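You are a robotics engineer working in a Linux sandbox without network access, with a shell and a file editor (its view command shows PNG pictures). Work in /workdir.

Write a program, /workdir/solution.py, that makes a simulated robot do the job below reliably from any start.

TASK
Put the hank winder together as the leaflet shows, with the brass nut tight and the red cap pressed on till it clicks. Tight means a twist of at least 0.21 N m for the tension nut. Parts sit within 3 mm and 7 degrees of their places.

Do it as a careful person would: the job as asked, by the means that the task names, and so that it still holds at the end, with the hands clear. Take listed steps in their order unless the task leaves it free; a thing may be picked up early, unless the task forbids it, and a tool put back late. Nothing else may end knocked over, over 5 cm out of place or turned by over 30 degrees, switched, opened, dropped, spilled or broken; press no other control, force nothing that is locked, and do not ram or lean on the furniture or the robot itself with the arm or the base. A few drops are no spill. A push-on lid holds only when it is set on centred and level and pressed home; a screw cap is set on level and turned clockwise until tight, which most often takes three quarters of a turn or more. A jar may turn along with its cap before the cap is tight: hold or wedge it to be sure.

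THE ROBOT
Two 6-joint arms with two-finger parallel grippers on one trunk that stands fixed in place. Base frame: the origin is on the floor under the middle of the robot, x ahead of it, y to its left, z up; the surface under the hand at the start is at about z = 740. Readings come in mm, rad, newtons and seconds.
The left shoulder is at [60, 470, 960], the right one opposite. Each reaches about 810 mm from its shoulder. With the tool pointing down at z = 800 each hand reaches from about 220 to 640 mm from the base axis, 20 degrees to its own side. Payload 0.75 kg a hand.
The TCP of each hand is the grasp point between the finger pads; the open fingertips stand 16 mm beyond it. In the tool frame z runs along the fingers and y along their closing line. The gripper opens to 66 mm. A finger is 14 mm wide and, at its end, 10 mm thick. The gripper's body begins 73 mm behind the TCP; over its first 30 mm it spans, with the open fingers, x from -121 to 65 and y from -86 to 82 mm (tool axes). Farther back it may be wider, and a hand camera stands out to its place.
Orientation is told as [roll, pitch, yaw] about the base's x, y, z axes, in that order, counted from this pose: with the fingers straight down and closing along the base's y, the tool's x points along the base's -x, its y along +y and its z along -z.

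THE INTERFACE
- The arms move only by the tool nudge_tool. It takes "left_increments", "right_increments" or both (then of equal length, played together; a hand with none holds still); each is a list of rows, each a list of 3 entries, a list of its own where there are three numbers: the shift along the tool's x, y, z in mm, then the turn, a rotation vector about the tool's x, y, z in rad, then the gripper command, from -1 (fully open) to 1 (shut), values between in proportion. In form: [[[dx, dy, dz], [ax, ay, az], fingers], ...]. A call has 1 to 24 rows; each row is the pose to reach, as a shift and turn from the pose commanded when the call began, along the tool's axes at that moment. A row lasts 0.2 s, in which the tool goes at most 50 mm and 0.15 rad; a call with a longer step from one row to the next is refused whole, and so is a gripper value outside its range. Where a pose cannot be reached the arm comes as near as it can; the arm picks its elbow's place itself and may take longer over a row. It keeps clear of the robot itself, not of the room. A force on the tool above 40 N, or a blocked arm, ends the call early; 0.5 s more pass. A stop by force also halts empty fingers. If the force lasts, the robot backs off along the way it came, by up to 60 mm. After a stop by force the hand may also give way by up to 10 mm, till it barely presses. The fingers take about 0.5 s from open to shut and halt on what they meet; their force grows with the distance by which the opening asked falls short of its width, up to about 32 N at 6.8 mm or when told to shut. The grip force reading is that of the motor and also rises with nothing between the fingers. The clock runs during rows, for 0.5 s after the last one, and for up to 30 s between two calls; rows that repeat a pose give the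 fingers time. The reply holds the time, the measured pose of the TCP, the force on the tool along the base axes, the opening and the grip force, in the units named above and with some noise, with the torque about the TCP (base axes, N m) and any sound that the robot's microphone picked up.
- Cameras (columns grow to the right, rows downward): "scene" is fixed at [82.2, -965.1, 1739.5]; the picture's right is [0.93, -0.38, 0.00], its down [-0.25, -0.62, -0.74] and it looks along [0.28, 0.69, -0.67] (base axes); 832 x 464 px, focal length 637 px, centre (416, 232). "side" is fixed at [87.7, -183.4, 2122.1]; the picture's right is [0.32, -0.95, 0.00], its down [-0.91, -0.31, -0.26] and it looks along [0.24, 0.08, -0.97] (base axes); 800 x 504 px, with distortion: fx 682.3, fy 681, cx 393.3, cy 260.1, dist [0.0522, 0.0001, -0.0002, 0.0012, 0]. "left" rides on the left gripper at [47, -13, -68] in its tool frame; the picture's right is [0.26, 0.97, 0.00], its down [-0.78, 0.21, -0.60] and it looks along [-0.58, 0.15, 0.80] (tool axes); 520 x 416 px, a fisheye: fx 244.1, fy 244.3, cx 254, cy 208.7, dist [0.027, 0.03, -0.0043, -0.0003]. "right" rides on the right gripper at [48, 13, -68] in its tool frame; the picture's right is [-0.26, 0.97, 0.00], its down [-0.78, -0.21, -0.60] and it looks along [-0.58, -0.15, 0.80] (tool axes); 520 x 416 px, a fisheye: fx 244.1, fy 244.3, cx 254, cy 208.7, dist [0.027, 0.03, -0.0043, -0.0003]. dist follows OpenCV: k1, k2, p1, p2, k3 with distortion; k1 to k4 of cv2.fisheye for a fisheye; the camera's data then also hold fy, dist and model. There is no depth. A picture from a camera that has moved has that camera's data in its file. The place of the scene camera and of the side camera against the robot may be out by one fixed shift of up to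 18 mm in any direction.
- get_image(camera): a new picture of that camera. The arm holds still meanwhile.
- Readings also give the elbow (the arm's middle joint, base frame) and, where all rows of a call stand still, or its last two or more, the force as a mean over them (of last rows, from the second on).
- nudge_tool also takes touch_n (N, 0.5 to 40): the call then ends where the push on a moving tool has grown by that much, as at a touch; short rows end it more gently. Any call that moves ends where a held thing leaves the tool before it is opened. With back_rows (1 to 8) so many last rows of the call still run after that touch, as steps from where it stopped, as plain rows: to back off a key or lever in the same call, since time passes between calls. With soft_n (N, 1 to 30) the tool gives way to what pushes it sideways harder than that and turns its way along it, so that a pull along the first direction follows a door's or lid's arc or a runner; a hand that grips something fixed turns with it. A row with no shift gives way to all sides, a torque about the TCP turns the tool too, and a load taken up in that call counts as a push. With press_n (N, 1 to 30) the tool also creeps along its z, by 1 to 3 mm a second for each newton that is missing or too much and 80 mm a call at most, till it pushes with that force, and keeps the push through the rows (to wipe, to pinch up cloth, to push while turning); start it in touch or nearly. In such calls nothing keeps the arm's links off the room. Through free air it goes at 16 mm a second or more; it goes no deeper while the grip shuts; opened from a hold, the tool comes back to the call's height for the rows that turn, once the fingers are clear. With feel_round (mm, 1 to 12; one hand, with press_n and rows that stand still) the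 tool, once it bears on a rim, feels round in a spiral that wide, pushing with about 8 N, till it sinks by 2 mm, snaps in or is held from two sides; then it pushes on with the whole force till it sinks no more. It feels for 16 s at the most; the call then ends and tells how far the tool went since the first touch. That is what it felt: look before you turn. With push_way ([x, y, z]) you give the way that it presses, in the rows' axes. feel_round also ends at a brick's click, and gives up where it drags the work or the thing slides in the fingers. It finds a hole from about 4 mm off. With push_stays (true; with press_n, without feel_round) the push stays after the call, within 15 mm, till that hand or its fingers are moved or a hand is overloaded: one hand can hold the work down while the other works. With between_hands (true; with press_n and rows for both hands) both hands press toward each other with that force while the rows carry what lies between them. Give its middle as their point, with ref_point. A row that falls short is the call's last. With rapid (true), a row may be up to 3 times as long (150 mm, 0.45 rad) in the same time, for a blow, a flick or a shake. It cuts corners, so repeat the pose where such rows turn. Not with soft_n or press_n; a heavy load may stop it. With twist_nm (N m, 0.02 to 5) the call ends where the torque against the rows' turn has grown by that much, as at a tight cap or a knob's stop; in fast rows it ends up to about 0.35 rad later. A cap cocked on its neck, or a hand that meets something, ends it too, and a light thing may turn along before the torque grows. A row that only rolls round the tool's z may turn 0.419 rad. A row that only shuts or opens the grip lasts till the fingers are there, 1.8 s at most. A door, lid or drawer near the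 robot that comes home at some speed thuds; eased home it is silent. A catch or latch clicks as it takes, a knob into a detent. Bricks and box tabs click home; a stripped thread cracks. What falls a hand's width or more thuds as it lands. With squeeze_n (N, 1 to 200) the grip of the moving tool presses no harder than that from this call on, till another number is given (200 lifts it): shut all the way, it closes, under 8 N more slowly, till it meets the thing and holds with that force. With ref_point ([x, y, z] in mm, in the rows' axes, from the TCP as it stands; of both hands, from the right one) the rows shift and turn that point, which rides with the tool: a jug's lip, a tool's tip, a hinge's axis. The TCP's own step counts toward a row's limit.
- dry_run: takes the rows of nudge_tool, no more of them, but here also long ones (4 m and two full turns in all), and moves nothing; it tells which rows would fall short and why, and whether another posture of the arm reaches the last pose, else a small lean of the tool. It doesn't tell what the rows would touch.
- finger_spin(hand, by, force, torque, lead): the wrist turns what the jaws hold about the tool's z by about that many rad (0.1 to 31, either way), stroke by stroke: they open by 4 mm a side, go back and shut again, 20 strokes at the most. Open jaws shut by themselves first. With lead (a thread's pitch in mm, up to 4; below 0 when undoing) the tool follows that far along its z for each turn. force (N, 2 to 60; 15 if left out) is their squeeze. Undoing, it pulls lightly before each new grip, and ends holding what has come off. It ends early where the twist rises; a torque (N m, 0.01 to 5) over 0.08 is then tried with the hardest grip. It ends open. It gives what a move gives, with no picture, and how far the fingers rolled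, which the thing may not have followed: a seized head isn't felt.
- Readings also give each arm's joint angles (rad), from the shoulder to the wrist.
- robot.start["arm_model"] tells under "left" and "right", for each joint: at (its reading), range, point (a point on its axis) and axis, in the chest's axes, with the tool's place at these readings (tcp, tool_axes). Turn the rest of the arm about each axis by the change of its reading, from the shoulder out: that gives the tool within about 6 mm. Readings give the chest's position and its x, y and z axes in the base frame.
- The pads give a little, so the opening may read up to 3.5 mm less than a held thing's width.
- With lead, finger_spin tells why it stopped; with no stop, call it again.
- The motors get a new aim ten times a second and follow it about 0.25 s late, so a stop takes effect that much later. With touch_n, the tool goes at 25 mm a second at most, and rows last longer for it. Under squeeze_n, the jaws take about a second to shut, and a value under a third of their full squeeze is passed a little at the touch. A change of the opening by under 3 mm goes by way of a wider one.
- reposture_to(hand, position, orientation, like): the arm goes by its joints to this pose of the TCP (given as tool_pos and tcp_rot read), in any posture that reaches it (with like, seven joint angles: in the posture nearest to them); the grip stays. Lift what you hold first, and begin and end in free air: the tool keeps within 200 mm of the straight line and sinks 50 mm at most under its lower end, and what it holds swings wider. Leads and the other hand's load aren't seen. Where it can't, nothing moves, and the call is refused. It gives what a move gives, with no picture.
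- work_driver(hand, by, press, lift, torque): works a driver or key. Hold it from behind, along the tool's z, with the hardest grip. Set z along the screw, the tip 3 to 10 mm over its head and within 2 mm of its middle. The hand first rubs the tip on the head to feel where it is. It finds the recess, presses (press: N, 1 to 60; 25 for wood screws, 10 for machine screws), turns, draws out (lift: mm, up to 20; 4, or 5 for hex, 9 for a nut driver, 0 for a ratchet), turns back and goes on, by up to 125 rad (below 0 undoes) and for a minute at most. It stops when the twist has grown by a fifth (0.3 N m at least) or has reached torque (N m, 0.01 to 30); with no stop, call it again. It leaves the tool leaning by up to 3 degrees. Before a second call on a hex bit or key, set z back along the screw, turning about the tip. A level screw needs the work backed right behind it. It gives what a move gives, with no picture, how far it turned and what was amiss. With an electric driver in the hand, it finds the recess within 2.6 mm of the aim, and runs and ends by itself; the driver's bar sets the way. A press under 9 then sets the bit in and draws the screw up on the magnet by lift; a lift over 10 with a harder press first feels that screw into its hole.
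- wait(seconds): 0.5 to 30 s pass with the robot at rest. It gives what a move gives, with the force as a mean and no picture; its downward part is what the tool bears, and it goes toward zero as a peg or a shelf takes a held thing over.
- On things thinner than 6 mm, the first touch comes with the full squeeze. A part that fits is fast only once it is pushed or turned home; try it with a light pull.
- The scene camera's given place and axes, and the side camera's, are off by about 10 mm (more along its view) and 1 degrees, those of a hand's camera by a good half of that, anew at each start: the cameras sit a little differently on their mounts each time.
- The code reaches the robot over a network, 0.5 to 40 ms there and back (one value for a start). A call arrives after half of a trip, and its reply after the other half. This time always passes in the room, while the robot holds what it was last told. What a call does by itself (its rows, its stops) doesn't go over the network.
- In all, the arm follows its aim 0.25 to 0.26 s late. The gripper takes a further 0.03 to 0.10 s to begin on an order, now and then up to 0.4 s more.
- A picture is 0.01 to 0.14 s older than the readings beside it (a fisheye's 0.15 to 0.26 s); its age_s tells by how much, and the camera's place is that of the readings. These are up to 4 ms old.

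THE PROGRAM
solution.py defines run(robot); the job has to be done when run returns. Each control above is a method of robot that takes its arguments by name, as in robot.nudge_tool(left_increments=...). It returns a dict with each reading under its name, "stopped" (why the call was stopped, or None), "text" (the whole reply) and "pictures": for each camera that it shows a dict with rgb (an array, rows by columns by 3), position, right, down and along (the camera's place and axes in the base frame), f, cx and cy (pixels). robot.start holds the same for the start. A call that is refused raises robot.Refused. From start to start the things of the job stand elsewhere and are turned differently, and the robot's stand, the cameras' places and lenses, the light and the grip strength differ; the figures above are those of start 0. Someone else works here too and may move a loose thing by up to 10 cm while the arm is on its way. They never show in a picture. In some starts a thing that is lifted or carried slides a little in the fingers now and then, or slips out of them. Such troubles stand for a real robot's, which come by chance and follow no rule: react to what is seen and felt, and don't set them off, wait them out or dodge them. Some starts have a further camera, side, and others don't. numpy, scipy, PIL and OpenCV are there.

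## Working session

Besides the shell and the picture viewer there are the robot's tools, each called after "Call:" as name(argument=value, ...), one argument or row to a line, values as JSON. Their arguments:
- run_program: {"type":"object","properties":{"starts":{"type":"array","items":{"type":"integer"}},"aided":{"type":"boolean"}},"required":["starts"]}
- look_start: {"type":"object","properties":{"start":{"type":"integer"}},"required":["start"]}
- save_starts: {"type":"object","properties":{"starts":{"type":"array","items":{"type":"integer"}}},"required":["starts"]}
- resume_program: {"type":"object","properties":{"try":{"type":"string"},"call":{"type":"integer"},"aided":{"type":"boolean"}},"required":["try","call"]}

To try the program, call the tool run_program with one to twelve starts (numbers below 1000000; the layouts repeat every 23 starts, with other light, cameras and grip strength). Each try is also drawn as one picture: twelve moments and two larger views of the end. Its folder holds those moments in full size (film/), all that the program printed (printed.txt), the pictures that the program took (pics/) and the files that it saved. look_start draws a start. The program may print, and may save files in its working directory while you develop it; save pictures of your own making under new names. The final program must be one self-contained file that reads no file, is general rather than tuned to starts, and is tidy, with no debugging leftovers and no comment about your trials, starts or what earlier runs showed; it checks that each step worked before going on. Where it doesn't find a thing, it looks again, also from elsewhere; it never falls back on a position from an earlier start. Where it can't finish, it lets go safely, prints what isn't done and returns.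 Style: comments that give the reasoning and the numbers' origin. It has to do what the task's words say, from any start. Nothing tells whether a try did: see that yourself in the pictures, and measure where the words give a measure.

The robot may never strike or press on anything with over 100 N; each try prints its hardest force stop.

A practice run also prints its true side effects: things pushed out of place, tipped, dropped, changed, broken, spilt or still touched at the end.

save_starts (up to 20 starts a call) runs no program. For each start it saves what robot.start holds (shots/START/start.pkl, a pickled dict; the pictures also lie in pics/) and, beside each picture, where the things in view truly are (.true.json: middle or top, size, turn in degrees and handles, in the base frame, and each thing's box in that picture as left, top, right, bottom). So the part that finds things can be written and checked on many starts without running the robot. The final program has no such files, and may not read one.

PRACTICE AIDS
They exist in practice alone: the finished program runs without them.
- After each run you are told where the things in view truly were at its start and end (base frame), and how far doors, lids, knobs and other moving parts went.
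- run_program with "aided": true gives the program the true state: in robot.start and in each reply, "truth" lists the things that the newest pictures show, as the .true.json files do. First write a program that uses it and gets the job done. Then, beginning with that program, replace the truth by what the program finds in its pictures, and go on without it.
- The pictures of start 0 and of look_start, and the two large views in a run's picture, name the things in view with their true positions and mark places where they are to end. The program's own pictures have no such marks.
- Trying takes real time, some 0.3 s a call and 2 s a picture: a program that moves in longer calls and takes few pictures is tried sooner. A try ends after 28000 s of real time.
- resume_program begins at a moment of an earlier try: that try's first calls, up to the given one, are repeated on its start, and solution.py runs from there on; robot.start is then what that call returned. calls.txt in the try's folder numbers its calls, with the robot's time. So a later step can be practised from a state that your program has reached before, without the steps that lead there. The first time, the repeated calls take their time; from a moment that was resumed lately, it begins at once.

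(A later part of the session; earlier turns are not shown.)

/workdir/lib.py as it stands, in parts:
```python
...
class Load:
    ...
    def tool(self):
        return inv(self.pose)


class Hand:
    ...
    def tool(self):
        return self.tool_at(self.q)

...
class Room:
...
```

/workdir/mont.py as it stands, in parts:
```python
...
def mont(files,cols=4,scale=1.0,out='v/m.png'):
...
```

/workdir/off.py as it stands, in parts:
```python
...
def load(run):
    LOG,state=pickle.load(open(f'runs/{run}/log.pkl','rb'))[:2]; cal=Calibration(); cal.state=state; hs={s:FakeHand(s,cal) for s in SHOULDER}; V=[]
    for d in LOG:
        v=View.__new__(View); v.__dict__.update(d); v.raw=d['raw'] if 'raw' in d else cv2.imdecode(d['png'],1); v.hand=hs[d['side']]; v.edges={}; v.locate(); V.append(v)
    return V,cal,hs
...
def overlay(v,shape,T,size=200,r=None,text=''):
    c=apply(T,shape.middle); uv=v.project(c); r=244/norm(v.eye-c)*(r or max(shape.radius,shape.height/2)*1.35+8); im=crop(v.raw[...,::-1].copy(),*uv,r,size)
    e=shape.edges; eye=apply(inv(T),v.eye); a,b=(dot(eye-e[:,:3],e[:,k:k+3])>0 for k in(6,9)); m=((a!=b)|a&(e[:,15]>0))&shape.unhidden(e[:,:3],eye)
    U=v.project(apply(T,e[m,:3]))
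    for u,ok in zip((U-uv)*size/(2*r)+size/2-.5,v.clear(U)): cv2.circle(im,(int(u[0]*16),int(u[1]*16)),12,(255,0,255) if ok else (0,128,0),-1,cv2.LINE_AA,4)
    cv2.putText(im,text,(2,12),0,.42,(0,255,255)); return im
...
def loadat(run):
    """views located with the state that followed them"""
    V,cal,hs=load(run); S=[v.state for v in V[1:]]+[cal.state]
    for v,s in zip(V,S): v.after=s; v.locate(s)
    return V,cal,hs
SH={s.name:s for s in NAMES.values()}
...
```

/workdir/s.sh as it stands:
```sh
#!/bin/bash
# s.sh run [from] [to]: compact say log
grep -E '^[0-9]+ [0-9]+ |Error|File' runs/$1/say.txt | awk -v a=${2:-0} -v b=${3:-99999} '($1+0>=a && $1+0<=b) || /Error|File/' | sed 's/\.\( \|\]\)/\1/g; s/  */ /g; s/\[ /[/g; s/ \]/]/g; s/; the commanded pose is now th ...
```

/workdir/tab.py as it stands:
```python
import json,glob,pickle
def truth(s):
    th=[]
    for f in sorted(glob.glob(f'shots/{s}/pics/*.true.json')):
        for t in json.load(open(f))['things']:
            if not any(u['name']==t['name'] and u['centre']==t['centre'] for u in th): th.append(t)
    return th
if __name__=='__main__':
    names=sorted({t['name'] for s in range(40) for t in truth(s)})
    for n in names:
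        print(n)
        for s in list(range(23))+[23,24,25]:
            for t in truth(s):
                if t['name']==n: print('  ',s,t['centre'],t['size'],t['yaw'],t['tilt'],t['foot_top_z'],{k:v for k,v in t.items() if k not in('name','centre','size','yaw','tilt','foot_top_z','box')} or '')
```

```bash
cd /workdir && ./s.sh 015_start2 0 99999 170
```

```text
3 6 plates [481.9 101.3 0 477.4 -266.6 0.1]
61 173 survey 19 leaflet [728.9 -29.3 740] missing []
66 206 MOVE 19 cork washer [346.5 -3 755.5] tilt 27 r lean 5 z 6 cost 0.6 final
73 216 miss [0.9 -0.5 -1]
75 219 took w 39.5
78 227 inhand 20 True [0.4 0.3 -0.1] tilt -0.1 err 
87 237 lower enter 2.5 from [0.1 -0.3 15] to [0.1 -0.1 -1] F 2
87 237 enter True calls 9 fr [1.1 1 0.8 1.3 1.3 1]
93 247 lower insert 12 from [0 0 63.6] to [0.2 0.1 0.7] F 5
96 250 lower insert 3 from [0.4 0.1 4.9] to [0.4 0.2 0.3] F 5
97 250 inhand 21 True [0.3 0.4 -0.2] tilt -6.1 err [0.2 0.5 0.4]
101 255 SEEN cork washer 22 
105 269 MOVE 23 spool [575.7 156.9 769.3] tilt 0 l lean -15 z 20 cost 2.1 relay tilt 0
111 278 miss [1.2 -1.1 1.5]
113 282 took w 54.9
116 288 inhand 24 True [1.9 -0.4 0] tilt -1.3 err 
121 294 lower set_down 2.5 from [0.9 0.5 16.3] to [1 -1.3 10.9] F 7
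130 314 MOVE 26 spool [431.9 -44 772.7] tilt 1 r lean -0 z 20 cost 0.0 final
136 323 miss [-1 -1.4 -0.8]
138 326 took w 55.0
140 329 inhand 27 True [-0.5 0.8 1.3] tilt -1.2 err 
152 342 lower enter 2.5 from [0.5 -0.4 14.6] to [0.3 0.4 0.7] F 3
152 342 enter True calls 12 fr [1 1.1 0.7 1.5 1.2 1.2]
157 351 lower insert 12 from [0 0 53.3] to [-0.3 0.1 0.1] F 6
159 353 lower insert 3 from [-0.4 -0.2 2.9] to [-0.1 0.1 1.8] F 6
160 353 inhand 28 True [-0.8 -0.6 1.2] tilt -1.7 err [1.6 0.5 0.5]
164 358 SEEN spool 29 
166 363 MOVE 30 cone [612.4 -108.5 748] tilt 0 r lean -25 z 8 cost 1.0 final
171 371 miss [2 0.3 2.5]
173 375 took w 34.4
176 383 inhand 31 True [0.2 -0.1 3.1] tilt -3.2 err 
186 394 lower enter 2.5 from [-0.3 -0.2 14] to [1.7 0.7 6.6] F 6
197 406 lower enter 2.5 from [-0.2 0.1 14.2] to [1.7 0.4 7.6] F 8
205 414 lower enter 2.5 from [0.1 0 11.6] to [-0.1 0.9 7.9] F 8
216 425 lower enter 2.5 from [0.1 -0.7 12.5] to [0.5 1.2 8.2] F 4
223 433 lower enter 2.5 from [-0.1 -0.1 14] to [1.8 0.7 6.2] F 7
236 446 lower enter 2.5 from [0.9 1.4 14.7] to [0.5 -0.1 1.1] F 6
236 446 enter True calls 60 fr [0.7 1.1 0.8 0.9 0.6 1]
238 450 lower insert 12 from [0 0 13.7] to [0.2 0.1 2.3] F 7
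241 453 lower insert 3 from [0.3 0 5.6] to [0.4 -0.1 0.8] F 5
242 453 inhand 32 True [0.7 0.1 -2.4] tilt 2.5 err [-0.7 -0.8 2.7]
246 458 SEEN cone 33 
251 470 MOVE 35 nut [420.1 52 758.6] tilt 0 r lean -15 z 13 cost 0.5 final
254 476 miss [-1.3 -1.6 -1.3]
256 479 took w 30.2
259 485 inhand 36 True [-2.4 0.1 -1.3] tilt -0.8 err 
270 497 lower enter 2.5 from [-0.7 -0.2 12.2] to [-0.2 -0.5 2.9] F 10
270 497 enter True calls 11 fr [0.7 1 0.7 1.4 0.7 1.1]
271 498 lower insert 3 from [0 0 0.9] to [-0 -0.1 0.9] F 10
272 498 inhand 37 True [-0.1 0.1 0.3] tilt -0.5 err [0.3 -0.3 0.6]
276 503 SEEN nut 38 
318 614 ! r 7 : the torque grew by the amount asked
329 625 SEEN nut 40 
329 625 screw True [10, 10, 6, 8, 9, 6, 8, 'T', 17, 26, 34, 45, 46, 46, True]
334 637 MOVE 42 line guide [578 -28.3 775] tilt 0 r lean -40 z 30 cost 1.8 final
343 652 PRINT The line guide: the fingers are held up.
349 659 MOVE 45 line guide [586.5 -29.4 771.2] tilt 8 r lean -35 z 30 cost 1.5 final
357 672 miss [-0.3 -0.5 -0.3]
359 675 took w 11.2
364 696 inhand 46 True [0.2 0.1 -6.4] tilt 10.6 err 
370 721 inhand 47 True [0.2 -0.1 -1.2] tilt 0.5 err 
382 735 lower enter 2.5 from [0.1 0.5 14.4] to [0.5 0.5 1.8] F 6
382 735 enter True calls 12 fr [0.8 1 0.8 1.8 1.8 1.5]
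387 740 lower insert 3 from [0 0 12.8] to [0.6 0.5 2] F 10
388 740 inhand 48 True [-11.5 -0 -1] tilt 25.3 err 
389 744 PRINT The line guide: as it lies in the fingers, it cannot be put there.
394 764 inhand 49 True [10.1 0.5 6.3] tilt -23.3 err 
394 764 PRINT Setting the line guide aside: as it lies in the fingers, it cannot be put there.
398 780 inhand 50 True [0.3 -0.7 -1.9] tilt -5.2 err 
400 782 inhand 51 True [-0.2 -0.2 0.8] tilt 1.3 err 
404 786 lower set_down 2.5 from [0.2 -1.2 14.5] to [0.1 -0.3 10] F 10
412 805 MOVE 53 line guide [343.5 -170.7 766] tilt 0 r lean -0 z 30 cost 0.0 final
421 818 miss [0.1 0.2 1]
423 821 took w 10.8
426 829 inhand 54 True [-0.1 0.1 1.7] tilt 0.2 err 
434 838 lower enter 2.5 from [-0.2 -0.1 14.8] to [0.8 -0.7 1] F 3
434 838 enter True calls 8 fr [0.7 1 1.1 1.8 1.8 1.4]
438 841 lower insert 3 from [0 0 12] to [0.5 0.1 0.5] F 6
439 841 inhand 55 True [1.4 -0.1 -3.2] tilt -6.4 err [2.9 -0.3 3.9]
445 853 SEEN line guide 56 +2
448 862 MOVE 58 bush [360.9 127.4 763.2] tilt 0 r lean -25 z 13 cost 0.5 final
456 872 miss [-0.5 -1.4 -0.4]
458 875 took w 24.6
461 885 inhand 59 True [-2.9 -0.1 0.5] tilt -1.9 err 
471 896 lower enter 2.5 from [0.2 0.1 14.2] to [1.2 -0.4 6.4] F 7
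482 909 lower enter 2.5 from [0.9 -0.2 14.4] to [1.6 1.6 8.4] F 11
495 922 lower enter 2.5 from [0.1 -0.2 14.4] to [2.6 -1.3 1.3] F 6
495 922 enter True calls 34 fr [0.7 1 0.7 1.1 1.3 1]
499 931 lower insert 12 from [0 0 41.9] to [0.9 0.8 -0.6] F 7
501 933 lower insert 3 from [0 -0 2.4] to [0.1 0.2 -0.4] F 6
502 933 inhand 60 True [-1.8 -0.3 5.2] tilt 8.6 err [1.9 -2.3 -4.8]
506 942 SEEN bush 61 
511 958 MOVE 62 winding arm [484.3 139.2 768.7] tilt 0 l lean -0 z 7 cost 2.3 relay tilt 0
518 969 miss [-0 0.2 1.5]
520 972 took w 27.4
522 977 inhand 63 True [-0.7 -0.1 4.7] tilt -0.1 err 
527 983 lower set_down 2.5 from [-0.6 1.6 14.7] to [2.1 -1.2 9.1] F 7
536 1003 MOVE 65 winding arm [424.5 19.1 758.2] tilt 1 r lean -10 z 7 cost 0.2 final
543 1013 PRINT The winding arm: the fingers are held up.
545 1015 MOVE 66 winding arm [424.6 19.3 757.5] tilt 0 r lean -10 z 7 cost 0.2 final
549 1022 miss [1 0.3 2.1]
551 1025 took w 27.3
554 1033 inhand 67 True [-0.8 0.1 2.2] tilt -0.6 err 
566 1046 lower enter 2.5 from [-0.1 0.6 13.2] to [0.9 0.5 2] F 6
566 1046 enter True calls 12 fr [1.1 0.9 1 1 1.3 0.9]
568 1049 lower insert 12 from [0 0 14.6] to [-0.2 0 0.7] F 3
571 1052 lower insert 3 from [-0.2 0.2 4.2] to [-0.2 0.1 -0.3] F 5
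572 1052 inhand 68 True [0.3 0.5 -0.3] tilt 0.3 err [0.2 -0.2 -0]
576 1057 SEEN winding arm 69 
576 1057 arm -0.4 [0.1 -0.5 0]
579 1066 MOVE 70 red cap [499.1 -52.1 758.9] tilt 0 r lean -10 z 8 cost 0.1 final
587 1077 miss [0.2 -0.3 0.3]
589 1080 took w 20.4
592 1086 inhand 71 True [0.5 0.1 -1.2] tilt -0.2 err 
600 1095 lower enter 2.5 from [0.1 -0.1 14.5] to [-0.3 -0.6 -0.7] F 7
600 1095 enter True calls 8 fr [1 1 1.1 1.4 1.3 1.2]
601 1096 lower insert 3 from [0 0 2.9] to [0.4 -0.1 2.7] F 10
603 1098 ! r heard: snap
604 1099 press 3 True [0.5 0.3 1.7]
605 1099 inhand 72 True [-0.1 -0.2 0] tilt 0.4 err [-0.3 -0.2 1.7]
611 1111 SEEN red cap 73 +2
614 1118 MOVE 75 peg [533.4 44.5 782.5] tilt 0 r lean -35 z 23 cost 1.0 final
621 1129 miss [-1.5 -1 -0.7]
623 1133 took w 14.2
627 1145 inhand 76 True [-3.9 -0.3 -1.7] tilt -1.5 err 
627 1145 arm -0.4 [-0.3 -0.8 0]
639 1158 lower enter 2.5 from [0.5 0.9 12.8] to [-0.8 -0.7 -2] F 4
639 1158 enter True calls 12 fr [0.9 1 0.9 1.3 1.1 1.2]
640 1159 lower insert 3 from [0 0 3] to [0.5 0.3 -0.7] F 5
641 1159 inhand 77 True [4.7 0.1 -8.5] tilt -51.7 err [-4.8 -3.3 13]
642 1162 PRINT The peg: as it lies in the fingers, it cannot be put there.
646 1177 inhand 78 True [4 0.6 9.8] tilt 52.1 err 
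649 1188 inhand 79 True [0.2 -0.4 -0.4] tilt 0.2 err 
653 1193 lower set_down 2.5 from [-0.1 -0.1 14.6] to [0.8 0.3 9.9] F 6
660 1209 MOVE 81 peg [358.6 -43.6 782.7] tilt 0 r lean -0 z 23 cost 0.0 final
668 1222 miss [0 -0.2 0.4]
670 1225 took w 19.0
672 1230 inhand 82 True [0 0.3 0.2] tilt 0.7 err 
672 1230 arm -0.4 [-0.5 -0.9 0]
683 1242 lower enter 2.5 from [-0.9 -0.6 10.7] to [0.4 -0.3 -0.5] F -6
683 1242 enter True calls 11 fr [0.9 1 0.9 1.8 1 1.6]
685 1244 lower insert 3 from [0 0 4.5] to [1.4 0.4 -0.6] F 6
686 1244 inhand 83 True [-1.9 -0 0.2] tilt -2.1 err [1.3 -4.2 -0.8]
689 1248 inhand 84 True [2.1 0.2 -0.3] tilt 2.0 err 
689 1248 arm -1.6 [-0.5 -0.9 0]
700 1261 lower enter 2.5 from [2.1 0.4 12] to [-0.5 -0.1 0.4] F 4
700 1261 enter True calls 11 fr [0.8 1 1.1 1.5 1.3 1.5]
702 1262 lower insert 3 from [0 0 5.4] to [-0.5 0.1 1] F 5
703 1262 inhand 85 True [-1.4 -0.4 0.3] tilt -1.8 err [0.3 -0.8 0.7]
707 1268 SEEN peg 86 
710 1278 MOVE 87 peg [394.6 282.7 773.7] tilt 0 l lean -0 z 23 cost 2.0 relay tilt 0
718 1292 miss [-0.1 0.2 -0.9]
720 1295 took w 19.2
723 1302 inhand 88 True [-1.4 0.6 -1.5] tilt -0.2 err 
728 1308 lower set_down 2.5 from [1.1 -0.3 17.1] to [-0.6 -0.4 9.5] F 9
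735 1325 MOVE 90 peg [357.1 4 784.5] tilt 1 r lean -0 z 23 cost 0.0 final
743 1337 miss [-1 -1.6 -1.7]
745 1341 took w 19.1
748 1348 inhand 91 True [-2.8 0 -0.6] tilt -0.6 err 
748 1348 arm -0.7 [-0.3 -0.7 0]
760 1361 lower enter 2.5 from [0.5 -0.4 12.9] to [-0 0.1 0.9] F 6
760 1361 enter True calls 12 fr [0.7 0.9 1.1 1.5 1.4 1.4]
762 1363 lower insert 3 from [0 0 5.9] to [0.6 0.1 1] F 6
763 1363 inhand 92 True [-1.8 0.2 0.3] tilt -1.9 err [0.7 -2.7 0.8]
767 1369 SEEN peg 93 
772 1378 arm -1.1 [0.1 -0.4 0.1]
772 1378 SEEN line guide 94 
772 1378 SEEN red cap 94 
772 1378 SEEN peg 94 
772 1378 SEEN peg 94 
772 1378 PRINT The winder is put together.
774 1385 PRINT pics 96 cpu 116 fitted 10
```

```bash
cd /workdir && ./s.sh 015_start10 0 99999 150 | grep -v -E 'lower enter|  lower insert| miss| took' | head -130
```

```text
3 6 plates [412.4 31.3 0 433.6 -317.9 0]
62 206 MOVE 19 cork washer [366.2 144 755.1] tilt 0 l lean -0 z 6 cost 2.6 relay tilt 0
72 222 inhand 20 True [-2.4 -0.6 -0.4] tilt -2.9 err 
78 229 lower set_down 2.5 from [1.2 -1 16.9] to [-0.2 -0.1 8.5] F 10
87 249 MOVE 22 cork washer [302.7 30.7 755] tilt 0 r lean 5 z 6 cost 0.5 final
96 264 inhand 23 True [0.3 0.2 -0.1] tilt 2.5 err 
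107 277 enter True calls 11 fr [0.9 1.1 1 0.9 0.8 1]
113 287 lower insert 12 from [0 0 66.5] to [0.3 0 0.8] F 5
116 290 lower insert 3 from [0.4 -0.1 5.1] to [0.4 0.6 0.6] F 7
117 290 inhand 24 True [-0.4 -0.2 1.4] tilt -5.2 err [1.4 0.7 -0.8]
121 295 SEEN cork washer 25 
125 309 MOVE 26 spool [553.4 115.3 768.3] tilt 15 l lean -30 z 20 cost 2.6 relay tilt 0
136 330 inhand 27 True [-2.3 -0.5 0.2] tilt 1.6 err 
141 337 lower set_down 2.5 from [-1.4 -0.2 16.2] to [0.6 -0.4 10] F 8
150 356 MOVE 29 spool [414.5 -48.4 769.5] tilt 0 r lean -0 z 20 cost 0.1 final
161 377 inhand 30 True [-1.1 0.5 0.8] tilt -2.9 err 
173 390 enter True calls 12 fr [1 1.1 1.3 0.7 0.9 1.1]
178 400 lower insert 12 from [0 0 55.5] to [-0.2 0.2 4.3] F 10
182 404 lower insert 3 from [0.1 0.2 7.1] to [-0.1 0.1 1.5] F 9
183 404 inhand 31 True [-0.3 -0.3 0.2] tilt -1.3 err [1.7 0.5 1.4]
187 409 SEEN spool 32 
190 421 MOVE 33 peg [452.3 43.1 784.9] tilt 0 l lean -0 z 23 cost 2.0 relay tilt 0
203 444 inhand 34 True [0.4 0.2 2.3] tilt 0.7 err 
209 452 lower set_down 2.5 from [2.3 0.3 17.8] to [0.3 -1.8 9.4] F 5
217 472 MOVE 36 cone [503.1 22.1 757.2] tilt 0 r lean 20 z 8 cost 1.3 final
231 498 inhand 37 True [-0.6 0.2 0.1] tilt -0.7 err 
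240 508 enter True calls 9 fr [1.1 1.2 1.1 0.9 0.7 1.2]
242 511 lower insert 12 from [0 0 14] to [0.2 -0.1 2.1] F 5
246 515 lower insert 3 from [0.2 0.1 6.4] to [-0.3 -0.4 1.2] F 4
247 515 inhand 38 True [-0.1 0.1 0.5] tilt -3.0 err [0.8 -0 0.8]
251 521 SEEN cone 39 
253 526 MOVE 40 nut [360.8 9 758.4] tilt 0 r lean -0 z 11 cost 0.0 final
262 541 inhand 41 True [0.6 0.1 0.4] tilt 0.1 err 
270 550 enter True calls 8 fr [1.2 1.1 0.8 1 0.8 0.9]
271 551 lower insert 3 from [0 0 0.5] to [-0 0.1 0.5] F 6
272 551 inhand 42 True [-0.2 0.2 0.3] tilt -0.4 err [1.1 -0.1 0.1]
276 556 SEEN nut 43 
353 758 ! r 7 : the torque grew by the amount asked
366 772 SEEN nut 45 
366 772 screw True [10, 7, 12, 3, 2, 11, 18, 19, 20, 23, 23, 'T', 18, 26, 34, 42, 26, 48, 43, 54, True]
369 779 MOVE 46 line guide [493 -89.5 775] tilt 0 r lean -0 z 30 cost 0.0 final
381 801 inhand 47 True [-1.1 0 2.5] tilt 0.9 err 
393 814 enter True calls 12 fr [0.5 1 0.9 0.9 1.3 0.8]
397 818 lower insert 3 from [0 0 11.5] to [0.5 0.3 0.3] F 6
398 818 inhand 48 True [2 -0.3 -4] tilt -8.6 err [4.6 -0.2 4.8]
401 823 inhand 49 True [-0.2 0.2 3.3] tilt 8.0 err 
403 826 inhand 50 True [-1 0.2 0.8] tilt 0.4 err 
415 839 enter True calls 12 fr [0.6 1 0.8 1.1 1.3 1.1]
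420 844 lower insert 3 from [0 0 12.8] to [-0 -0.2 -0.9] F 6
421 844 inhand 51 True [2.1 -0.2 -4.4] tilt -10.6 err [4.7 -0.5 4.2]
424 849 inhand 52 True [-0.4 0.3 3.5] tilt 9.7 err 
426 852 inhand 53 True [-1 -0.2 1.1] tilt 1.3 err 
438 865 enter True calls 12 fr [0.6 1 0.8 1.2 1.3 1]
443 870 lower insert 3 from [0 0 12.7] to [0.6 -0 1.2] F 6
444 870 inhand 54 True [2 -0.2 -4.1] tilt -8.7 err [4.1 -0.1 5.7]
445 873 PRINT The line guide: it does not go on.
448 881 inhand 55 True [-1.5 0.5 4.8] tilt 9.1 err 
450 884 inhand 56 True [0.8 0 -0.8] tilt -1.2 err 
457 892 lower set_down 2.5 from [0.1 -0.1 18.9] to [1 1.1 8.4] F 9
463 900 MOVE 58 line guide [383.6 -24.4 775] tilt 0 r lean -0 z 30 cost 0.0 final
475 920 inhand 59 True [-1.5 0 1.2] tilt 0.7 err 
487 933 enter True calls 12 fr [0.6 1.2 0.7 1.8 1.2 0.8]
491 937 lower insert 3 from [0 0 11.2] to [0.8 0.4 -0.6] F 5
492 937 inhand 60 True [2 -0.1 -4.1] tilt -9.8 err [4.9 -0.5 4.2]
495 943 inhand 61 True [-0.2 0.2 3.1] tilt 8.6 err 
497 945 inhand 62 True [0.3 -0.1 -0.6] tilt -0.2 err 
509 958 enter True calls 12 fr [0.5 1.2 0.7 1.8 1.2 1.2]
513 962 lower insert 3 from [0 0 12] to [0.3 -0.1 0.2] F 5
514 962 inhand 63 True [1.2 -0.2 -4.2] tilt -9.8 err [4.4 -1 4.8]
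517 968 inhand 64 True [-1.6 0.3 5.4] tilt 10.4 err 
519 970 inhand 65 True [0.7 -0 -0.6] tilt -0.3 err 
531 983 enter True calls 12 fr [0.5 1.1 0.6 1.3 0.9 0.8]
535 987 lower insert 3 from [0 0 11.8] to [0.8 0 0.5] F 6
536 987 inhand 66 True [0.4 -0.4 -2.5] tilt -8.4 err [4.9 -0.6 3.3]
537 990 PRINT The line guide: it does not go on.
540 997 inhand 67 True [-1.9 0.4 6.8] tilt 9.3 err 
542 1000 inhand 68 True [-0.1 0.1 -1.7] tilt 0.8 err 
550 1009 lower set_down 2.5 from [-0.8 0.2 17.8] to [0.2 0.5 6.3] F 12
556 1016 MOVE 70 line guide [350.6 -65.4 775] tilt 0 r lean -0 z 30 cost 0.0 final
570 1039 inhand 71 True [-0.9 -0.6 1.4] tilt 0.8 err 
582 1052 enter True calls 12 fr [0.7 1.1 0.7 0.8 0.8 0.9]
587 1057 lower insert 3 from [0 0 12.2] to [0.8 -0.5 0.8] F 4
588 1057 inhand 72 True [-0.3 -0 -1.6] tilt -6.2 err [5.3 -0.5 2.7]
591 1062 inhand 73 True [0.1 0.4 1.6] tilt 6.3 err 
593 1065 inhand 74 True [-0.3 0 0.6] tilt 0.3 err 
604 1077 enter True calls 11 fr [0.8 1 0.8 0.9 1 1]
609 1082 lower insert 3 from [0 0 13.4] to [0.3 0 1.7] F 6
610 1082 inhand 75 True [1.7 -0.2 -3.6] tilt -8.0 err [4 -0.5 5.8]
613 1087 inhand 76 True [-0.9 0.2 2.5] tilt 7.3 err 
615 1090 inhand 77 True [-0.3 -0.1 1] tilt 0.6 err 
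623 1099 enter True calls 8 fr [0.7 1.1 0.8 0.8 1 1]
628 1104 lower insert 3 from [0 0 13.7] to [0.4 0.3 0.8] F 6
629 1104 inhand 78 True [1.8 0 -3.9] tilt -9.0 err [4.3 -0.9 5.2]
630 1106 PRINT The line guide: it does not go on.
633 1114 inhand 79 True [-1 0.1 4.1] tilt 8.6 err 
635 1117 inhand 80 True [0.1 0 0.1] tilt -0.1 err 
642 1125 lower set_down 2.5 from [0.4 0.1 18.5] to [0.6 0.7 7.2] F 5
648 1132 MOVE 82 line guide [382.8 -24.8 775] tilt 0 r lean -0 z 30 cost 0.0 final
660 1153 base 83 True [-0.7 -0.8 0]
660 1153 inhand 83 True [-1.4 -0.5 -1.7] tilt -0.6 err 
672 1166 enter True calls 12 fr [1.2 1.2 0.5 0.8 0.8 1.1]
676 1170 lower insert 3 from [0 0 11.9] to [-0.1 -0.3 -0.9] F 5
677 1170 inhand 84 True [0.2 0.1 -3.3] tilt -10.3 err [5.3 -0.9 3.1]
680 1176 inhand 85 True [-0.4 0 4.3] tilt 11.0 err 
682 1178 inhand 86 True [-0 -0 -0.4] tilt -0.0 err 
745 1246 enter True calls 63 fr [0.8 1.1 0.9 1.2 0.8 1.5]
750 1250 lower insert 3 from [0 0 12.8] to [0.8 0 0.1] F 6
751 1250 inhand 87 True [-1.7 -0.3 0.4] tilt -5.9 err [6.5 -1.4 0]
754 1256 base 88 True [-1.1 -0.2 -0.1]
754 1256 inhand 88 True [1.8 0.4 0] tilt 6.1 err 
756 1258 inhand 89 True [0.3 0 -1.2] tilt -0.7 err 
765 1268 enter True calls 9 fr [0.8 1.1 1.1 1 0.9 1.3]
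770 1273 lower insert 3 from [0 0 12.3] to [0.5 0.3 0.4] F 5
771 1273 inhand 90 True [0.7 -0.1 -2.8] tilt -7.9 err [4.5 -0.5 3.6]
772 1276 PRINT The line guide: it does not go on.
774 1282 inhand 91 True [-0.9 0.4 4.1] tilt 8.4 err 
776 1284 inhand 92 True [1.4 -0.2 -2] tilt -1.2 err 
781 1291 lower set_down 2.5 from [1 -0.4 16] to [-0.1 1.6 8.9] F 7
787 1298 MOVE 94 line guide [294.6 -119.8 775] tilt 0 r lean -0 z 30 cost 0.0 final
798 1317 inhand 95 True [-1.8 0.1 1.8] tilt 0.6 err 
807 1327 enter True calls 9 fr [0.6 1.2 0.9 1.1 0.9 1]
811 1331 lower insert 3 from [0 0 11.8] to [0.8 0.6 0.7] F 6
812 1331 inhand 96 True [1.8 -0.2 -4] tilt -8.5 err [4.4 0.1 5.3]
815 1336 inhand 97 True [-0.9 -0 3.4] tilt 7.8 err 
817 1339 inhand 98 True [-0.3 0.1 -0.2] tilt 0.2 err 
829 1352 enter True calls 12 fr [0.5 1.1 0.9 1.5 1 0.8]
834 1357 lower insert 3 from [0 0 13] to [0.3 0.4 1.3] F 5
835 1357 inhand 99 True [1.3 -0.3 -3] tilt -8.9 err [4.4 -0.2 5]
838 1362 inhand 100 True [-0.6 0.3 3.5] tilt 8.5 err 
840 1365 inhand 101 True [-0.4 -0.3 0.3] tilt 0.8 err 
```

```bash
cd /workdir && sed -n '316,340p' runs/015_start17/trace.txt | cut -c1-260; sed -n '125,135p' runs/015_start17/trace.txt | cut -c1-260; sed -n '218,232p' runs/015_start17/trace.txt | cut -c1-260
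```

```text
361 759.5 r 6  [500.5  28.5 786.4] F [-13.2 -12.3   4.9] w 32.3 q [ 0.73  1.15  0.67  0.48  0.98 -1.16] 
362 760.5 r 2  [500.8  28.9 784.5] F [-8.5 -7.3  4.9] w 32.3 q [ 0.73  1.15  0.67  0.48  0.98 -1.16] 
363 761.5 r 2  [499.   29.5 779.2] F [-26.7 -23.6   5.2] w 32.3 q [ 0.73  1.16  0.66  0.49  0.98 -1.17] 
364 762.4 r 2  [500.2  30.1 778.6] F [4.7 3.1 3.9] w 32.3 q [ 0.73  1.17  0.66  0.49  0.97 -1.17] 
365 763.5 r 3 {'squeeze_n': 200} [500.4  30.3 778.4] F [6.1 4.6 4.4] w 17.6 q [ 0.73  1.17  0.66  0.5   0.97 -1.17] 
366 765.7 r 8  [499.4  30.9 808. ] F [12.4 11.  -7.5] w 17.6 q [ 0.73  1.12  0.64  0.48  1.03 -1.14] 
367 771.2 r 24  [ 399.1 -159.5  852.5] F [4.1 2.9 5.8] w 17.6 q [ 0.58  0.38  1.85  0.58  0.72 -1.47] 
368 772.5 r 4  [ 398.8 -161.   830.1] F [5.  2.7 5.6] w 17.6 q [ 0.58  0.43  1.87  0.62  0.68 -1.53] 
370 779.1 r 24  [303.5   3.  870.9] F [-14.9 -18.1   0. ] w 17.6 q [ 0.89  0.72  1.21  0.59  1.28 -1.75] 
371 781.8 r 11  [288.2  35.8 800.7] F [5.9 5.9 4. ] w 17.6 q [ 0.94  0.98  0.98  0.62  1.33 -1.91] 
373 783.9 r 6  [289.7  27.9 793.1] F [-17.7 -21.6   4.3] w 17.6 q [ 0.9   1.03  0.96  0.7   1.4  -1.96] 
375 785.8 r 5  [290.4  30.5 781.6] F [-2.3 -4.7  4.7] w 17.6 q [ 0.9   1.06  0.94  0.71  1.39 -1.99] 
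376 786.7 r 2  [290.3  30.7 781.3] F [-5.3 -5.8  4. ] w 17.6 q [ 0.9   1.06  0.94  0.71  1.39 -1.99] 
377 787.7 r 2  [289.5  29.8 778.3] F [ -8.4 -10.4   4.5] w 17.6 q [ 0.9   1.06  0.94  0.71  1.39 -2.  ] 
378 788.6 r 2  [290.3  30.2 777. ] F [-6.7 -7.5  4.4] w 17.6 q [ 0.9   1.07  0.94  0.71  1.38 -2.  ] 
379 789.6 r 2  [290.4  30.  775.1] F [-6.8 -9.5  5.9] w 17.6 q [ 0.9   1.07  0.94  0.71  1.38 -2.  ] 
380 790.8 r 3  [290.8  30.2 773.8] F [-18.4 -22.4   5.6] w 32.6 q [ 0.9   1.07  0.93  0.71  1.38 -2.  ] 
381 793.5 r 11  [291.   31.  839.5] F [-3.5 -3.  -8.1] w 32.6 q [ 0.9   0.95  0.95  0.7   1.45 -1.92] 
382 794.8 r 3  [291.5  31.2 840.5] F [-2.  -1.4 -8.6] w 66.2 q [ 0.9   0.95  0.95  0.7   1.45 -1.92] 
384 799.4 r 17  [296.   41.4 904.7] F [-10.2 -29.6  -5.5] w 66.2 q [ 1.18  0.82  0.81 -0.11  1.5  -1.97] 
386 805.1 r 24  [ 278.5 -475.1 1027.8] F [  1.    0.4 -10.2] w 66.2 q [ 0.06 -0.49  2.15 -0.09  1.45  0.01] 
387 806.0 r 2  [ 281.9 -481.8 1027.4] F [-8.8  1.4 -8.3] w 66.2 q [ 0.04 -0.46  2.13 -0.11  1.46  0.04] 
388 810.6 l 20  [295.2  70.9 898.1] F [-6.6 11.4  0.3] w 65.7 q [ 0.98  0.34  1.69  0.17  0.94 -0.14] 
390 817.2 l 20  [ 278.3  469.9 1030.2] F [ 1.2 -0.7 -8.3] w 65.7 q [ 0.01 -0.45  2.11 -0.01  1.5   0.03] 
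391 822.6 r 24  [ 288.8 -241.9  918.3] F [ -4.9 -13.5   0.6] w 66.2 q [ 1.14  0.1   2.08 -0.64  1.23  1.77] 
154 355.2 l 21  [360.6  -4.2 787.5] F [ 2.1 -3.   4.9] w 34.3 q [ 1.01  0.9   1.07 -0.02  1.12 -0.01] 
156 357.6 l 7  [361.2  -3.8 774.6] F [-12.7  20.5   2.6] w 34.3 q [ 1.01  0.96  0.99 -0.01  1.18 -0.02] 
157 358.6 l 2  [362.6  -4.6 772.7] F [-3.3  6.6  2.8] w 34.3 q [ 1.01  0.96  0.98 -0.02  1.18 -0.01] 
158 359.6 l 2  [361.4  -4.5 771.6] F [ 3.7 -2.4  4. ] w 34.3 q [ 1.01  0.96  0.99 -0.01  1.18 -0.01] 
159 360.5 l 2  [360.5  -4.  768. ] F [-9.5 15.5  4. ] w 34.3 q [ 1.01  0.97  0.98 -0.01  1.18 -0.02] 
160 361.5 l 2  [360.8  -4.6 766.8] F [-11.   17.3   6.2] w 34.3 q [ 1.01  0.97  0.98 -0.01  1.18 -0.02] 
161 362.6 l 3  [360.7  -4.4 765.9] F [ 1.3 -0.7  7.2] w 50.1 q [ 1.01  0.98  0.98 -0.01  1.18 -0.02] 
162 364.8 l 8  [360.7  -4.6 808.3] F [ 1.1 -0.9 -8. ] w 50.1 q [ 1.01  0.91  0.97 -0.01  1.25 -0.02] 
163 365.9 l 3  [360.5  -4.8 809.8] F [-1.1  0.9 -7.3] w 66.1 q [ 1.01  0.91  0.97 -0.01  1.26 -0.02] 
165 372.4 l 24  [ 284.3  446.2 1024.1] F [ 3.1 -1.4 -7.7] w 66.1 q [ 0.11 -0.43  2.11 -0.01  1.47  0.08] 
166 373.5 l 3  [ 277.4  470.3 1029.3] F [ 1.6 -1.6 -7.7] w 66.1 q [ 0.02 -0.45  2.11 -0.02  1.51  0.04] 
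258 527.2 r 22 {'twist_nm': 0.15} [409.2 -94.4 836.1] F [-1.4 -0.6  3. ] w 30.3 q [ 0.86  0.69  1.29 -0.11  1.16  2.68] 
259 528.3 r 3  [409.1 -94.5 836. ] F [1.6 2.2 3.1] w 46.2 q [ 0.86  0.69  1.29 -0.11  1.16  2.69] 
260 531.8 r 14  [409.  -94.8 835.7] F [1.9 2.5 2.7] w 46.2 q [ 0.86  0.69  1.29 -0.11  1.16 -2.7 ] 
261 532.7 r 2  [408.4 -94.1 836.1] F [ -8.2 -10.    1.8] w 46.2 q [ 0.86  0.69  1.29 -0.11  1.16 -2.7 ] 
262 533.7 r 2  [410.8 -89.9 835.3] F [6.6 6.9 2. ] w 46.2 q [ 0.87  0.69  1.3  -0.11  1.13 -2.7 ] 
263 534.6 r 2  [409.2 -92.9 835.3] F [ 1.6  2.9 -0.7] w 46.2 q [ 0.86  0.69  1.3  -0.11  1.15 -2.7 ] 
264 535.6 r 2  [409.3 -93.  835.3] F [-1.4 -1.1  2. ] w 46.2 q [ 0.86  0.69  1.3  -0.11  1.15 -2.7 ] 
265 536.6 r 2  [409.5 -92.9 835.3] F [-7.8 -8.5  1.8] w 46.2 q [ 0.86  0.69  1.3  -0.11  1.15 -2.7 ] 
266 537.5 r 2  [411.8 -91.5 835.2] F [3.4 5.3 3.1] w 46.2 q [ 0.86  0.69  1.3  -0.11  1.13 -2.7 ] 
267 539.7 r 3 {'squeeze_n': 9} [411.7 -91.2 835.2] F [ -7.8 -11.    0.2] w 31.2 q [ 0.86  0.69  1.29 -0.11  1.13 -2.7 ] 
268 547.1 r 22 {'twist_nm': 0.15} [409.6 -91.  833. ] F [-4.4 -4.3 -0.3] w 30.2 q [ 0.86  0.69  1.3  -0.11  1.13  2.69] 
269 548.2 r 3  [409.7 -91.7 833.1] F [-8.7 -9.3 -1.4] w 46.5 q [ 0.86  0.69  1.3  -0.11  1.14  2.69] 
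270 551.7 r 14  [411.4 -92.4 833.3] F [3.7 4.3 2.1] w 46.5 q [ 0.86  0.69  1.3  -0.11  1.13 -2.7 ] 
271 552.6 r 2  [409.6 -93.1 831.9] F [6.5 6.3 0.8] w 46.5 q [ 0.86  0.69  1.3  -0.11  1.13 -2.7 ] 
272 553.6 r 2  [409.3 -91.7 832. ] F [4.9 4.5 0.7] w 46.5 q [ 0.86  0.69  1.3  -0.11  1.13 -2.7 ] 
```

```bash
cd /workdir && cat > tr.sh <<'E'
#!/bin/bash
awk -v a=$2 -v b=$3 '$1+0>=a && $1+0<=b' runs/$1/trace.txt | sed 's/  */ /g; s/\[ /[/g; s/ \]/]/g; s/; the commanded pose is now the measured one//g; s/(the readings[^)]*)//' | cut -c1-${4:-200}
E
chmod +x tr.sh; ./tr.sh 015_start17 317 341 330; echo; ./tr.sh 015_start17 129 134 330; ./tr.sh 015_start17 220 227 330
```

```text
317 688.7 r 13 [501.7 25.6 841.] F [-23.5 -23.1 0.] w 66.2 q [0.76 1.1 0.54 0.3 1.16 -0.9] 
319 691.4 r 7 [502.5 26.1 841.5] F [5.7 4.9 1.6] w 66.2 q [0.76 1.09 0.56 0.32 1.14 -0.93] stopped in row 3 (right hand): the force on the tool passed its limit at 40 N 
320 693.3 r 7 [504.1 27.1 872.8] F [-6.4 -6.2 -8.1] w 66.2 q [0.76 1.08 0.49 0.3 1.21 -0.89] 
321 694.6 r 11 [504.3 26.9 866.5] F [8.5 8. 1.3] w 66.2 q [0.75 1.08 0.52 0.33 1.19 -0.92] stopped in row 4 (right hand): the force on the tool passed its limit at 40 N 
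322 696.5 r 7 [505.6 27.7 899.7] F [-11.7 -10.5 -0.7] w 66.2 q [0.75 1.07 0.42 0.31 1.26 -0.88] 
323 699.5 r 12 [503. 25.8 843.3] F [-7.7 -6.1 4.1] w 66.2 q [0.73 1.09 0.58 0.42 1.13 -1.06] 
325 702.0 r 15 [502. 25.7 841.1] F [18.3 15.1 1.2] w 32.3 q [0.73 1.08 0.62 0.44 1.1 -1.08] stopped in row 4 (right hand): the force on the tool passed its limit at 40 N 
326 703.3 r 12 [504.7 26.1 847.5] F [8.3 7.5 0.5] w 32.3 q [0.72 1.06 0.64 0.45 1.08 -1.09] stopped in row 4 (right hand): the force on the tool passed its limit at 40 N 
327 705.8 r 10 [505. 27.4 845.7] F [28.7 22.7 -2.9] w 32.3 q [0.71 1.04 0.71 0.53 1.02 -1.1] 
328 707.4 r 5 [497.9 27.7 830.7] F [7.4 6.1 5.8] w 32.3 q [0.72 1.04 0.76 0.55 0.99 -1.12] 
329 708.3 r 2 [500.2 24.5 820.1] F [-26.5 -21.1 2.6] w 32.3 q [0.71 1.06 0.75 0.55 0.99 -1.13] 
330 709.3 r 2 [500. 25.5 820.8] F [-12.3 -11.4 4.3] w 32.3 q [0.71 1.06 0.74 0.56 0.99 -1.14] 
331 711.0 r 6 [500.3 27.5 812.3] F [-11.6 -10.6 2.8] w 32.3 q [0.71 1.08 0.74 0.56 0.96 -1.14] 
332 713.0 r 7 [501.6 26.9 801.9] F [8.2 7.8 4.2] w 32.3 q [0.71 1.09 0.77 0.57 0.93 -1.17] 
333 714.9 r 7 [499.9 27.7 790.9] F [-19.3 -16.2 2.1] w 32.3 q [0.72 1.11 0.76 0.58 0.93 -1.18] 
334 715.9 r 2 [500.1 27.2 790.6] F [-2.5 -1.5 2.9] w 32.3 q [0.71 1.11 0.75 0.58 0.93 -1.18] 
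335 716.9 r 2 [500. 26.9 789.5] F [-19.2 -16.1 4.3] w 32.3 q [0.71 1.11 0.75 0.58 0.93 -1.18] 
336 719.6 r 11 [505.4 27.3 849.1] F [1.4 3. -7.8] w 32.3 q [0.71 1.03 0.71 0.54 1.02 -1.1] 
337 721.9 r 7 [504. 27.9 840.8] F [-29.2 -26.3 0.9] w 32.3 q [0.73 1.11 0.55 0.41 1.14 -0.97] 
339 724.4 r 9 [503. 28.1 841.4] F [-24.5 -20.6 -1.4] w 32.3 q [0.74 1.1 0.56 0.38 1.13 -0.96] stopped in row 4 (right hand): the force on the tool passed its limit at 40 N 
340 726.6 r 8 [504.9 27.9 837.7] F [-19.2 -18.9 0.] w 32.3 q [0.75 1.11 0.53 0.33 1.14 -0.93] 
341 727.6 r 2 [503.6 27.5 833.4] F [7.3 6. 5.2] w 32.3 q [0.76 1.11 0.54 0.31 1.13 -0.92] 

129 304.2 l 5 [411. -96.7 828.5] F [-8.7 15.1 10.2] w 54.9 q [1.01 1.08 0.61 0.01 1.06 -0.01] 
130 306.0 l 6 [410.9 -96.7 815.4] F [-9.9 18. 9.9] w 54.9 q [1.01 1.1 0.61 0.01 1.04 -0.01] 
131 307.7 l 6 [410.8 -96.7 803.3] F [-1.8 2.6 9.8] w 54.9 q [1.01 1.11 0.63 0.01 1.01 -0.02] 
132 308.7 l 2 [410.6 -96.7 800.2] F [-2.2 6. 9.] w 54.9 q [1.01 1.12 0.63 0.01 1.01 -0.02] 
133 309.8 l 2 [410.7 -96.6 798.3] F [-6. 10.8 1.] w 54.9 q [1.01 1.13 0.61 0.01 1.02 -0.02] stopped in row 2 (left hand): the force on the tool passed its limit at 40 N 
220 463.4 l 2 [410.9 -96.6 856.4] F [4.9 -6.7 4.1] w 30.6 q [1.02 1.04 0.6 0. 1.1 -0.01] 
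221 464.4 l 2 [411.7 -98.3 855.6] F [6.1 -9. 3.] w 30.6 q [1.02 1.04 0.61 0. 1.08 -0.01] 
222 465.3 l 2 [411. -98.1 854.6] F [-3.2 6.1 0.7] w 30.6 q [1.02 1.04 0.61 0. 1.08 -0.01] 
223 466.3 l 2 [410.9 -98.1 854.3] F [-10. 15.9 0.5] w 30.6 q [1.02 1.04 0.61 0. 1.08 -0.01] 
224 467.3 l 6 [411.6 -97.7 850.6] F [14.3 -24.9 5.1] w 30.5 q [1.02 1.03 0.63 0. 1.06 -0.01] stopped in row 3 (left hand): the force on the tool passed its limit at 40 N 
225 468.3 l 2 [411.3 -97.2 850.7] F [0. -1.1 -3.4] w 30.5 q [1.02 1.03 0.63 0. 1.06 -0.01] 
226 469.2 l 2 [411.2 -96.7 851.9] F [-6.6 11.4 -4.9] w 30.5 q [1.02 1.03 0.62 -0. 1.07 -0.] 
227 470.2 l 2 [411.1 -96.7 852.] F [-0.6 -1.4 -4.8] w 30.5 q [1.02 1.03 0.62 -0. 1.07 -0.01] 
```

```bash
cd /workdir && cat mont.py crop.py && cat > t10.py <<'E'
from off import *
import sys
# t10.py run:view ... : overlay of the in-hand fit
ims=[]
cache={}
for a in sys.argv[1:]:
    run,ns=a.split(':'); 
    if run not in cache: cache[run]=loadat(run)
    V,cal,hs=cache[run]
    for n in map(int,ns.split(',')):
        v=V[n]; shape=SH[v.load[0]]
        nxt=[w for w in V[n+1:n+2] if w.load]
        T=v.tool@(nxt[0].load[2] if nxt else v.load[2])
        ims.append(overlay(v,shape,T,300,text=f'{run[4:]} {n}'))
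mont(ims,4)
E
python t10.py 015_start10:47,48 015_start2:46,47,48,49,55,76,77,60 015_start17:45,47
```

```text
import sys,cv2,glob,numpy as np
def mont(files,cols=4,scale=1.0,out='v/m.png'):
    ims=[]
    for f in files:
        im=cv2.imread(f) if isinstance(f,str) else f
        im=cv2.resize(im,None,fx=scale,fy=scale,interpolation=cv2.INTER_AREA if scale<1 else cv2.INTER_CUBIC)
        if isinstance(f,str): cv2.putText(im,f.split('/')[-1][:-4],(4,14),0,.5,(0,255,255),1)
        ims.append(im)
    H=max(i.shape[0] for i in ims);W=max(i.shape[1] for i in ims)
    ims=[np.pad(i,((0,H-i.shape[0]),(0,W-i.shape[1]),(0,0))) for i in ims]
    while len(ims)%cols: ims.append(ims[0]*0)
    cv2.imwrite(out,np.vstack([np.hstack(ims[i:i+cols]) for i in range(0,len(ims),cols)]))
if __name__=='__main__':
    mont(sys.argv[4:],int(sys.argv[1]),float(sys.argv[2]),sys.argv[3])
import sys,cv2,numpy as np
from mont import mont
def crop(f,x,y,r,size=420):
    im=cv2.imread(f) if isinstance(f,str) else f
    M=np.array([[size/(2*r),0,size/2-.5-x*size/(2*r)],[0,size/(2*r),size/2-.5-y*size/(2*r)]])
    return cv2.warpAffine(im,M,(size,size),flags=cv2.INTER_CUBIC)
```

View /workdir/v/m.png

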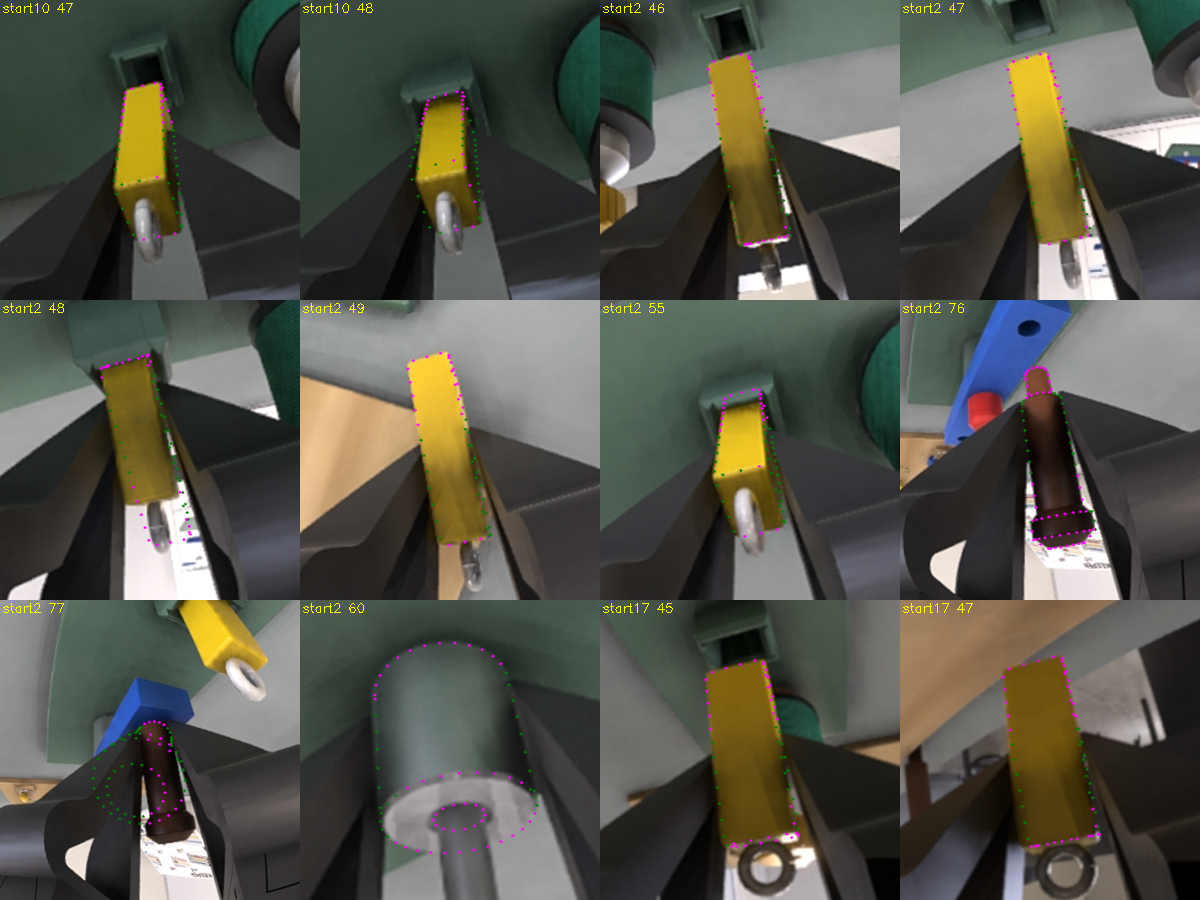

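```bash
cd /workdir && ./tr.sh 015_start2 330 360 200; cat > t11.py <<'E'
from off import *
import sys
# t11.py run idx views: overlay of part idx's pose as known after each view
ims=[]
for a in sys.argv[1:]:
    run,idx,ns=a.split(':'); V,cal,hs=loadat(run); idx=int(idx); shape=Room(cal).parts[idx].shape
    for n in map(int,ns.split(',')):
        v=V[n]; T=V[n+1].parts[idx][0] if n+1<len(V) else None
        if T is None: T=next(w.parts[idx][0] for w in V[n::-1] if w.parts[idx][0] is not None)
        ims.append(overlay(v,shape,T,300,text=f'{run[4:]} {n}'))
mont(ims,4)
E
python t11.py 015_start2:4:41,42,43,44,45 015_start17:4:41,42,43,44,48,55,71
```

```text
330 631.1 r 24 [547.8 -63. 853.] F [-19.6 -19.7 0.8] w 65.8 q [0.79 0.95 0.79 -0.34 1.11 0.41] 
331 633.4 r 9 [573. -29.7 851.2] F [-22.4 -25.6 -0.1] w 65.8 q [0.82 1.11 0.53 -0.44 1.11 0.87] 
333 636.8 r 7 [572.8 -30. 847.9] F [24.6 27.8 -3.6] w 65.8 q [0.85 1.08 0.64 -0.57 1.04 1.02] 
335 639.7 r 6 [572.5 -31.3 837.] F [-4.7 -6.7 2.4] w 25.9 q [0.85 1.1 0.64 -0.59 1.03 1.06] 
336 640.6 r 2 [572.2 -30.4 831.4] F [-6.1 -6.8 3.7] w 25.9 q [0.85 1.11 0.63 -0.59 1.03 1.06] 
337 642.4 r 6 [572.4 -30.4 821.] F [5.4 5.6 4.6] w 25.9 q [0.85 1.12 0.65 -0.6 1. 1.09] 
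338 644.3 r 7 [573.5 -28.8 808.6] F [-21.5 -25.3 3.7] w 25.9 q [0.85 1.15 0.62 -0.61 0.99 1.09] 
339 646.2 r 7 [572.3 -30.8 795.8] F [5.6 6.9 3.8] w 25.9 q [0.85 1.16 0.65 -0.62 0.97 1.11] 
340 647.2 r 2 [572.8 -30.5 793.3] F [-21.1 -21.8 4.9] w 25.9 q [0.85 1.17 0.64 -0.62 0.97 1.11] 
341 648.2 r 2 [572.6 -30.7 791.7] F [7.4 10.3 2.9] w 25.9 q [0.85 1.17 0.65 -0.62 0.96 1.11] 
342 649.1 r 2 [574.5 -27.9 793.2] F [-5.5 -4.9 2.5] w 25.9 q [0.85 1.17 0.64 -0.62 0.95 1.12] 
343 651.9 r 11 [576.1 -26.9 857.1] F [2.2 2.8 -8.3] w 25.9 q [0.85 1.07 0.64 -0.59 1.02 1.06] 
344 653.4 r 4 [571. -29.3 852.1] F [-15.4 -17.8 2.1] w 25.9 q [0.85 1.08 0.62 -0.57 1.06 1.03] 
346 656.0 r 4 [571.4 -30.4 849.9] F [-19.8 -23.8 0.] w 25.9 q [0.85 1.1 0.58 -0.57 1.09 1.02] 
348 659.4 r 7 [580.2 -32.9 845.5] F [20.8 26.1 -5.6] w 25.9 q [0.85 1.07 0.69 -0.65 0.97 1.13] 
350 662.4 r 6 [581. -32. 827.8] F [-2. -2.7 3.6] w 25.9 q [0.84 1.1 0.69 -0.66 0.94 1.1] 
351 664.1 r 6 [578.2 -36.1 809.8] F [-10.4 -12. 4.6] w 25.9 q [0.84 1.11 0.71 -0.66 0.93 1.12] 
352 665.9 r 6 [580.6 -33.4 803.7] F [4.5 6. 2.7] w 25.9 q [0.84 1.13 0.7 -0.68 0.91 1.14] 
353 667.6 r 6 [580.2 -33.5 791.8] F [-5.4 -5.2 4.9] w 25.9 q [0.84 1.15 0.7 -0.68 0.9 1.15] 
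354 668.6 r 2 [580.6 -32.8 790.6] F [-1.3 -0.1 5.] w 25.9 q [0.84 1.16 0.7 -0.69 0.89 1.15] 
355 669.5 r 2 [581.1 -32.8 788.7] F [4.6 5.9 5.] w 25.9 q [0.84 1.16 0.7 -0.69 0.88 1.16] 
356 670.5 r 2 [580. -34.2 782.1] F [-15.4 -18.3 5.3] w 25.9 q [0.84 1.17 0.71 -0.69 0.88 1.16] 
357 671.5 r 2 [580.1 -33.9 782.1] F [-7.8 -8. 4.5] w 25.9 q [0.84 1.17 0.71 -0.69 0.88 1.16] 
358 672.6 r 3 {'squeeze_n': 200} [580.5 -33.5 781.9] F [-16.4 -17.9 4.6] w 11.2 q [0.84 1.17 0.71 -0.71 0.87 1.17] 
359 674.8 r 8 [579.7 -34.4 808.7] F [21. 23.6 -8.7] w 11.2 q [0.84 1.11 0.74 -0.69 0.9 1.14] 
360 680.4 r 24 [562.3 -98.4 870.4] F [22.6 20.5 -4.1] w 11.1 q [0.76 0.94 0.76 -0.41 1.22 0.24] 
```

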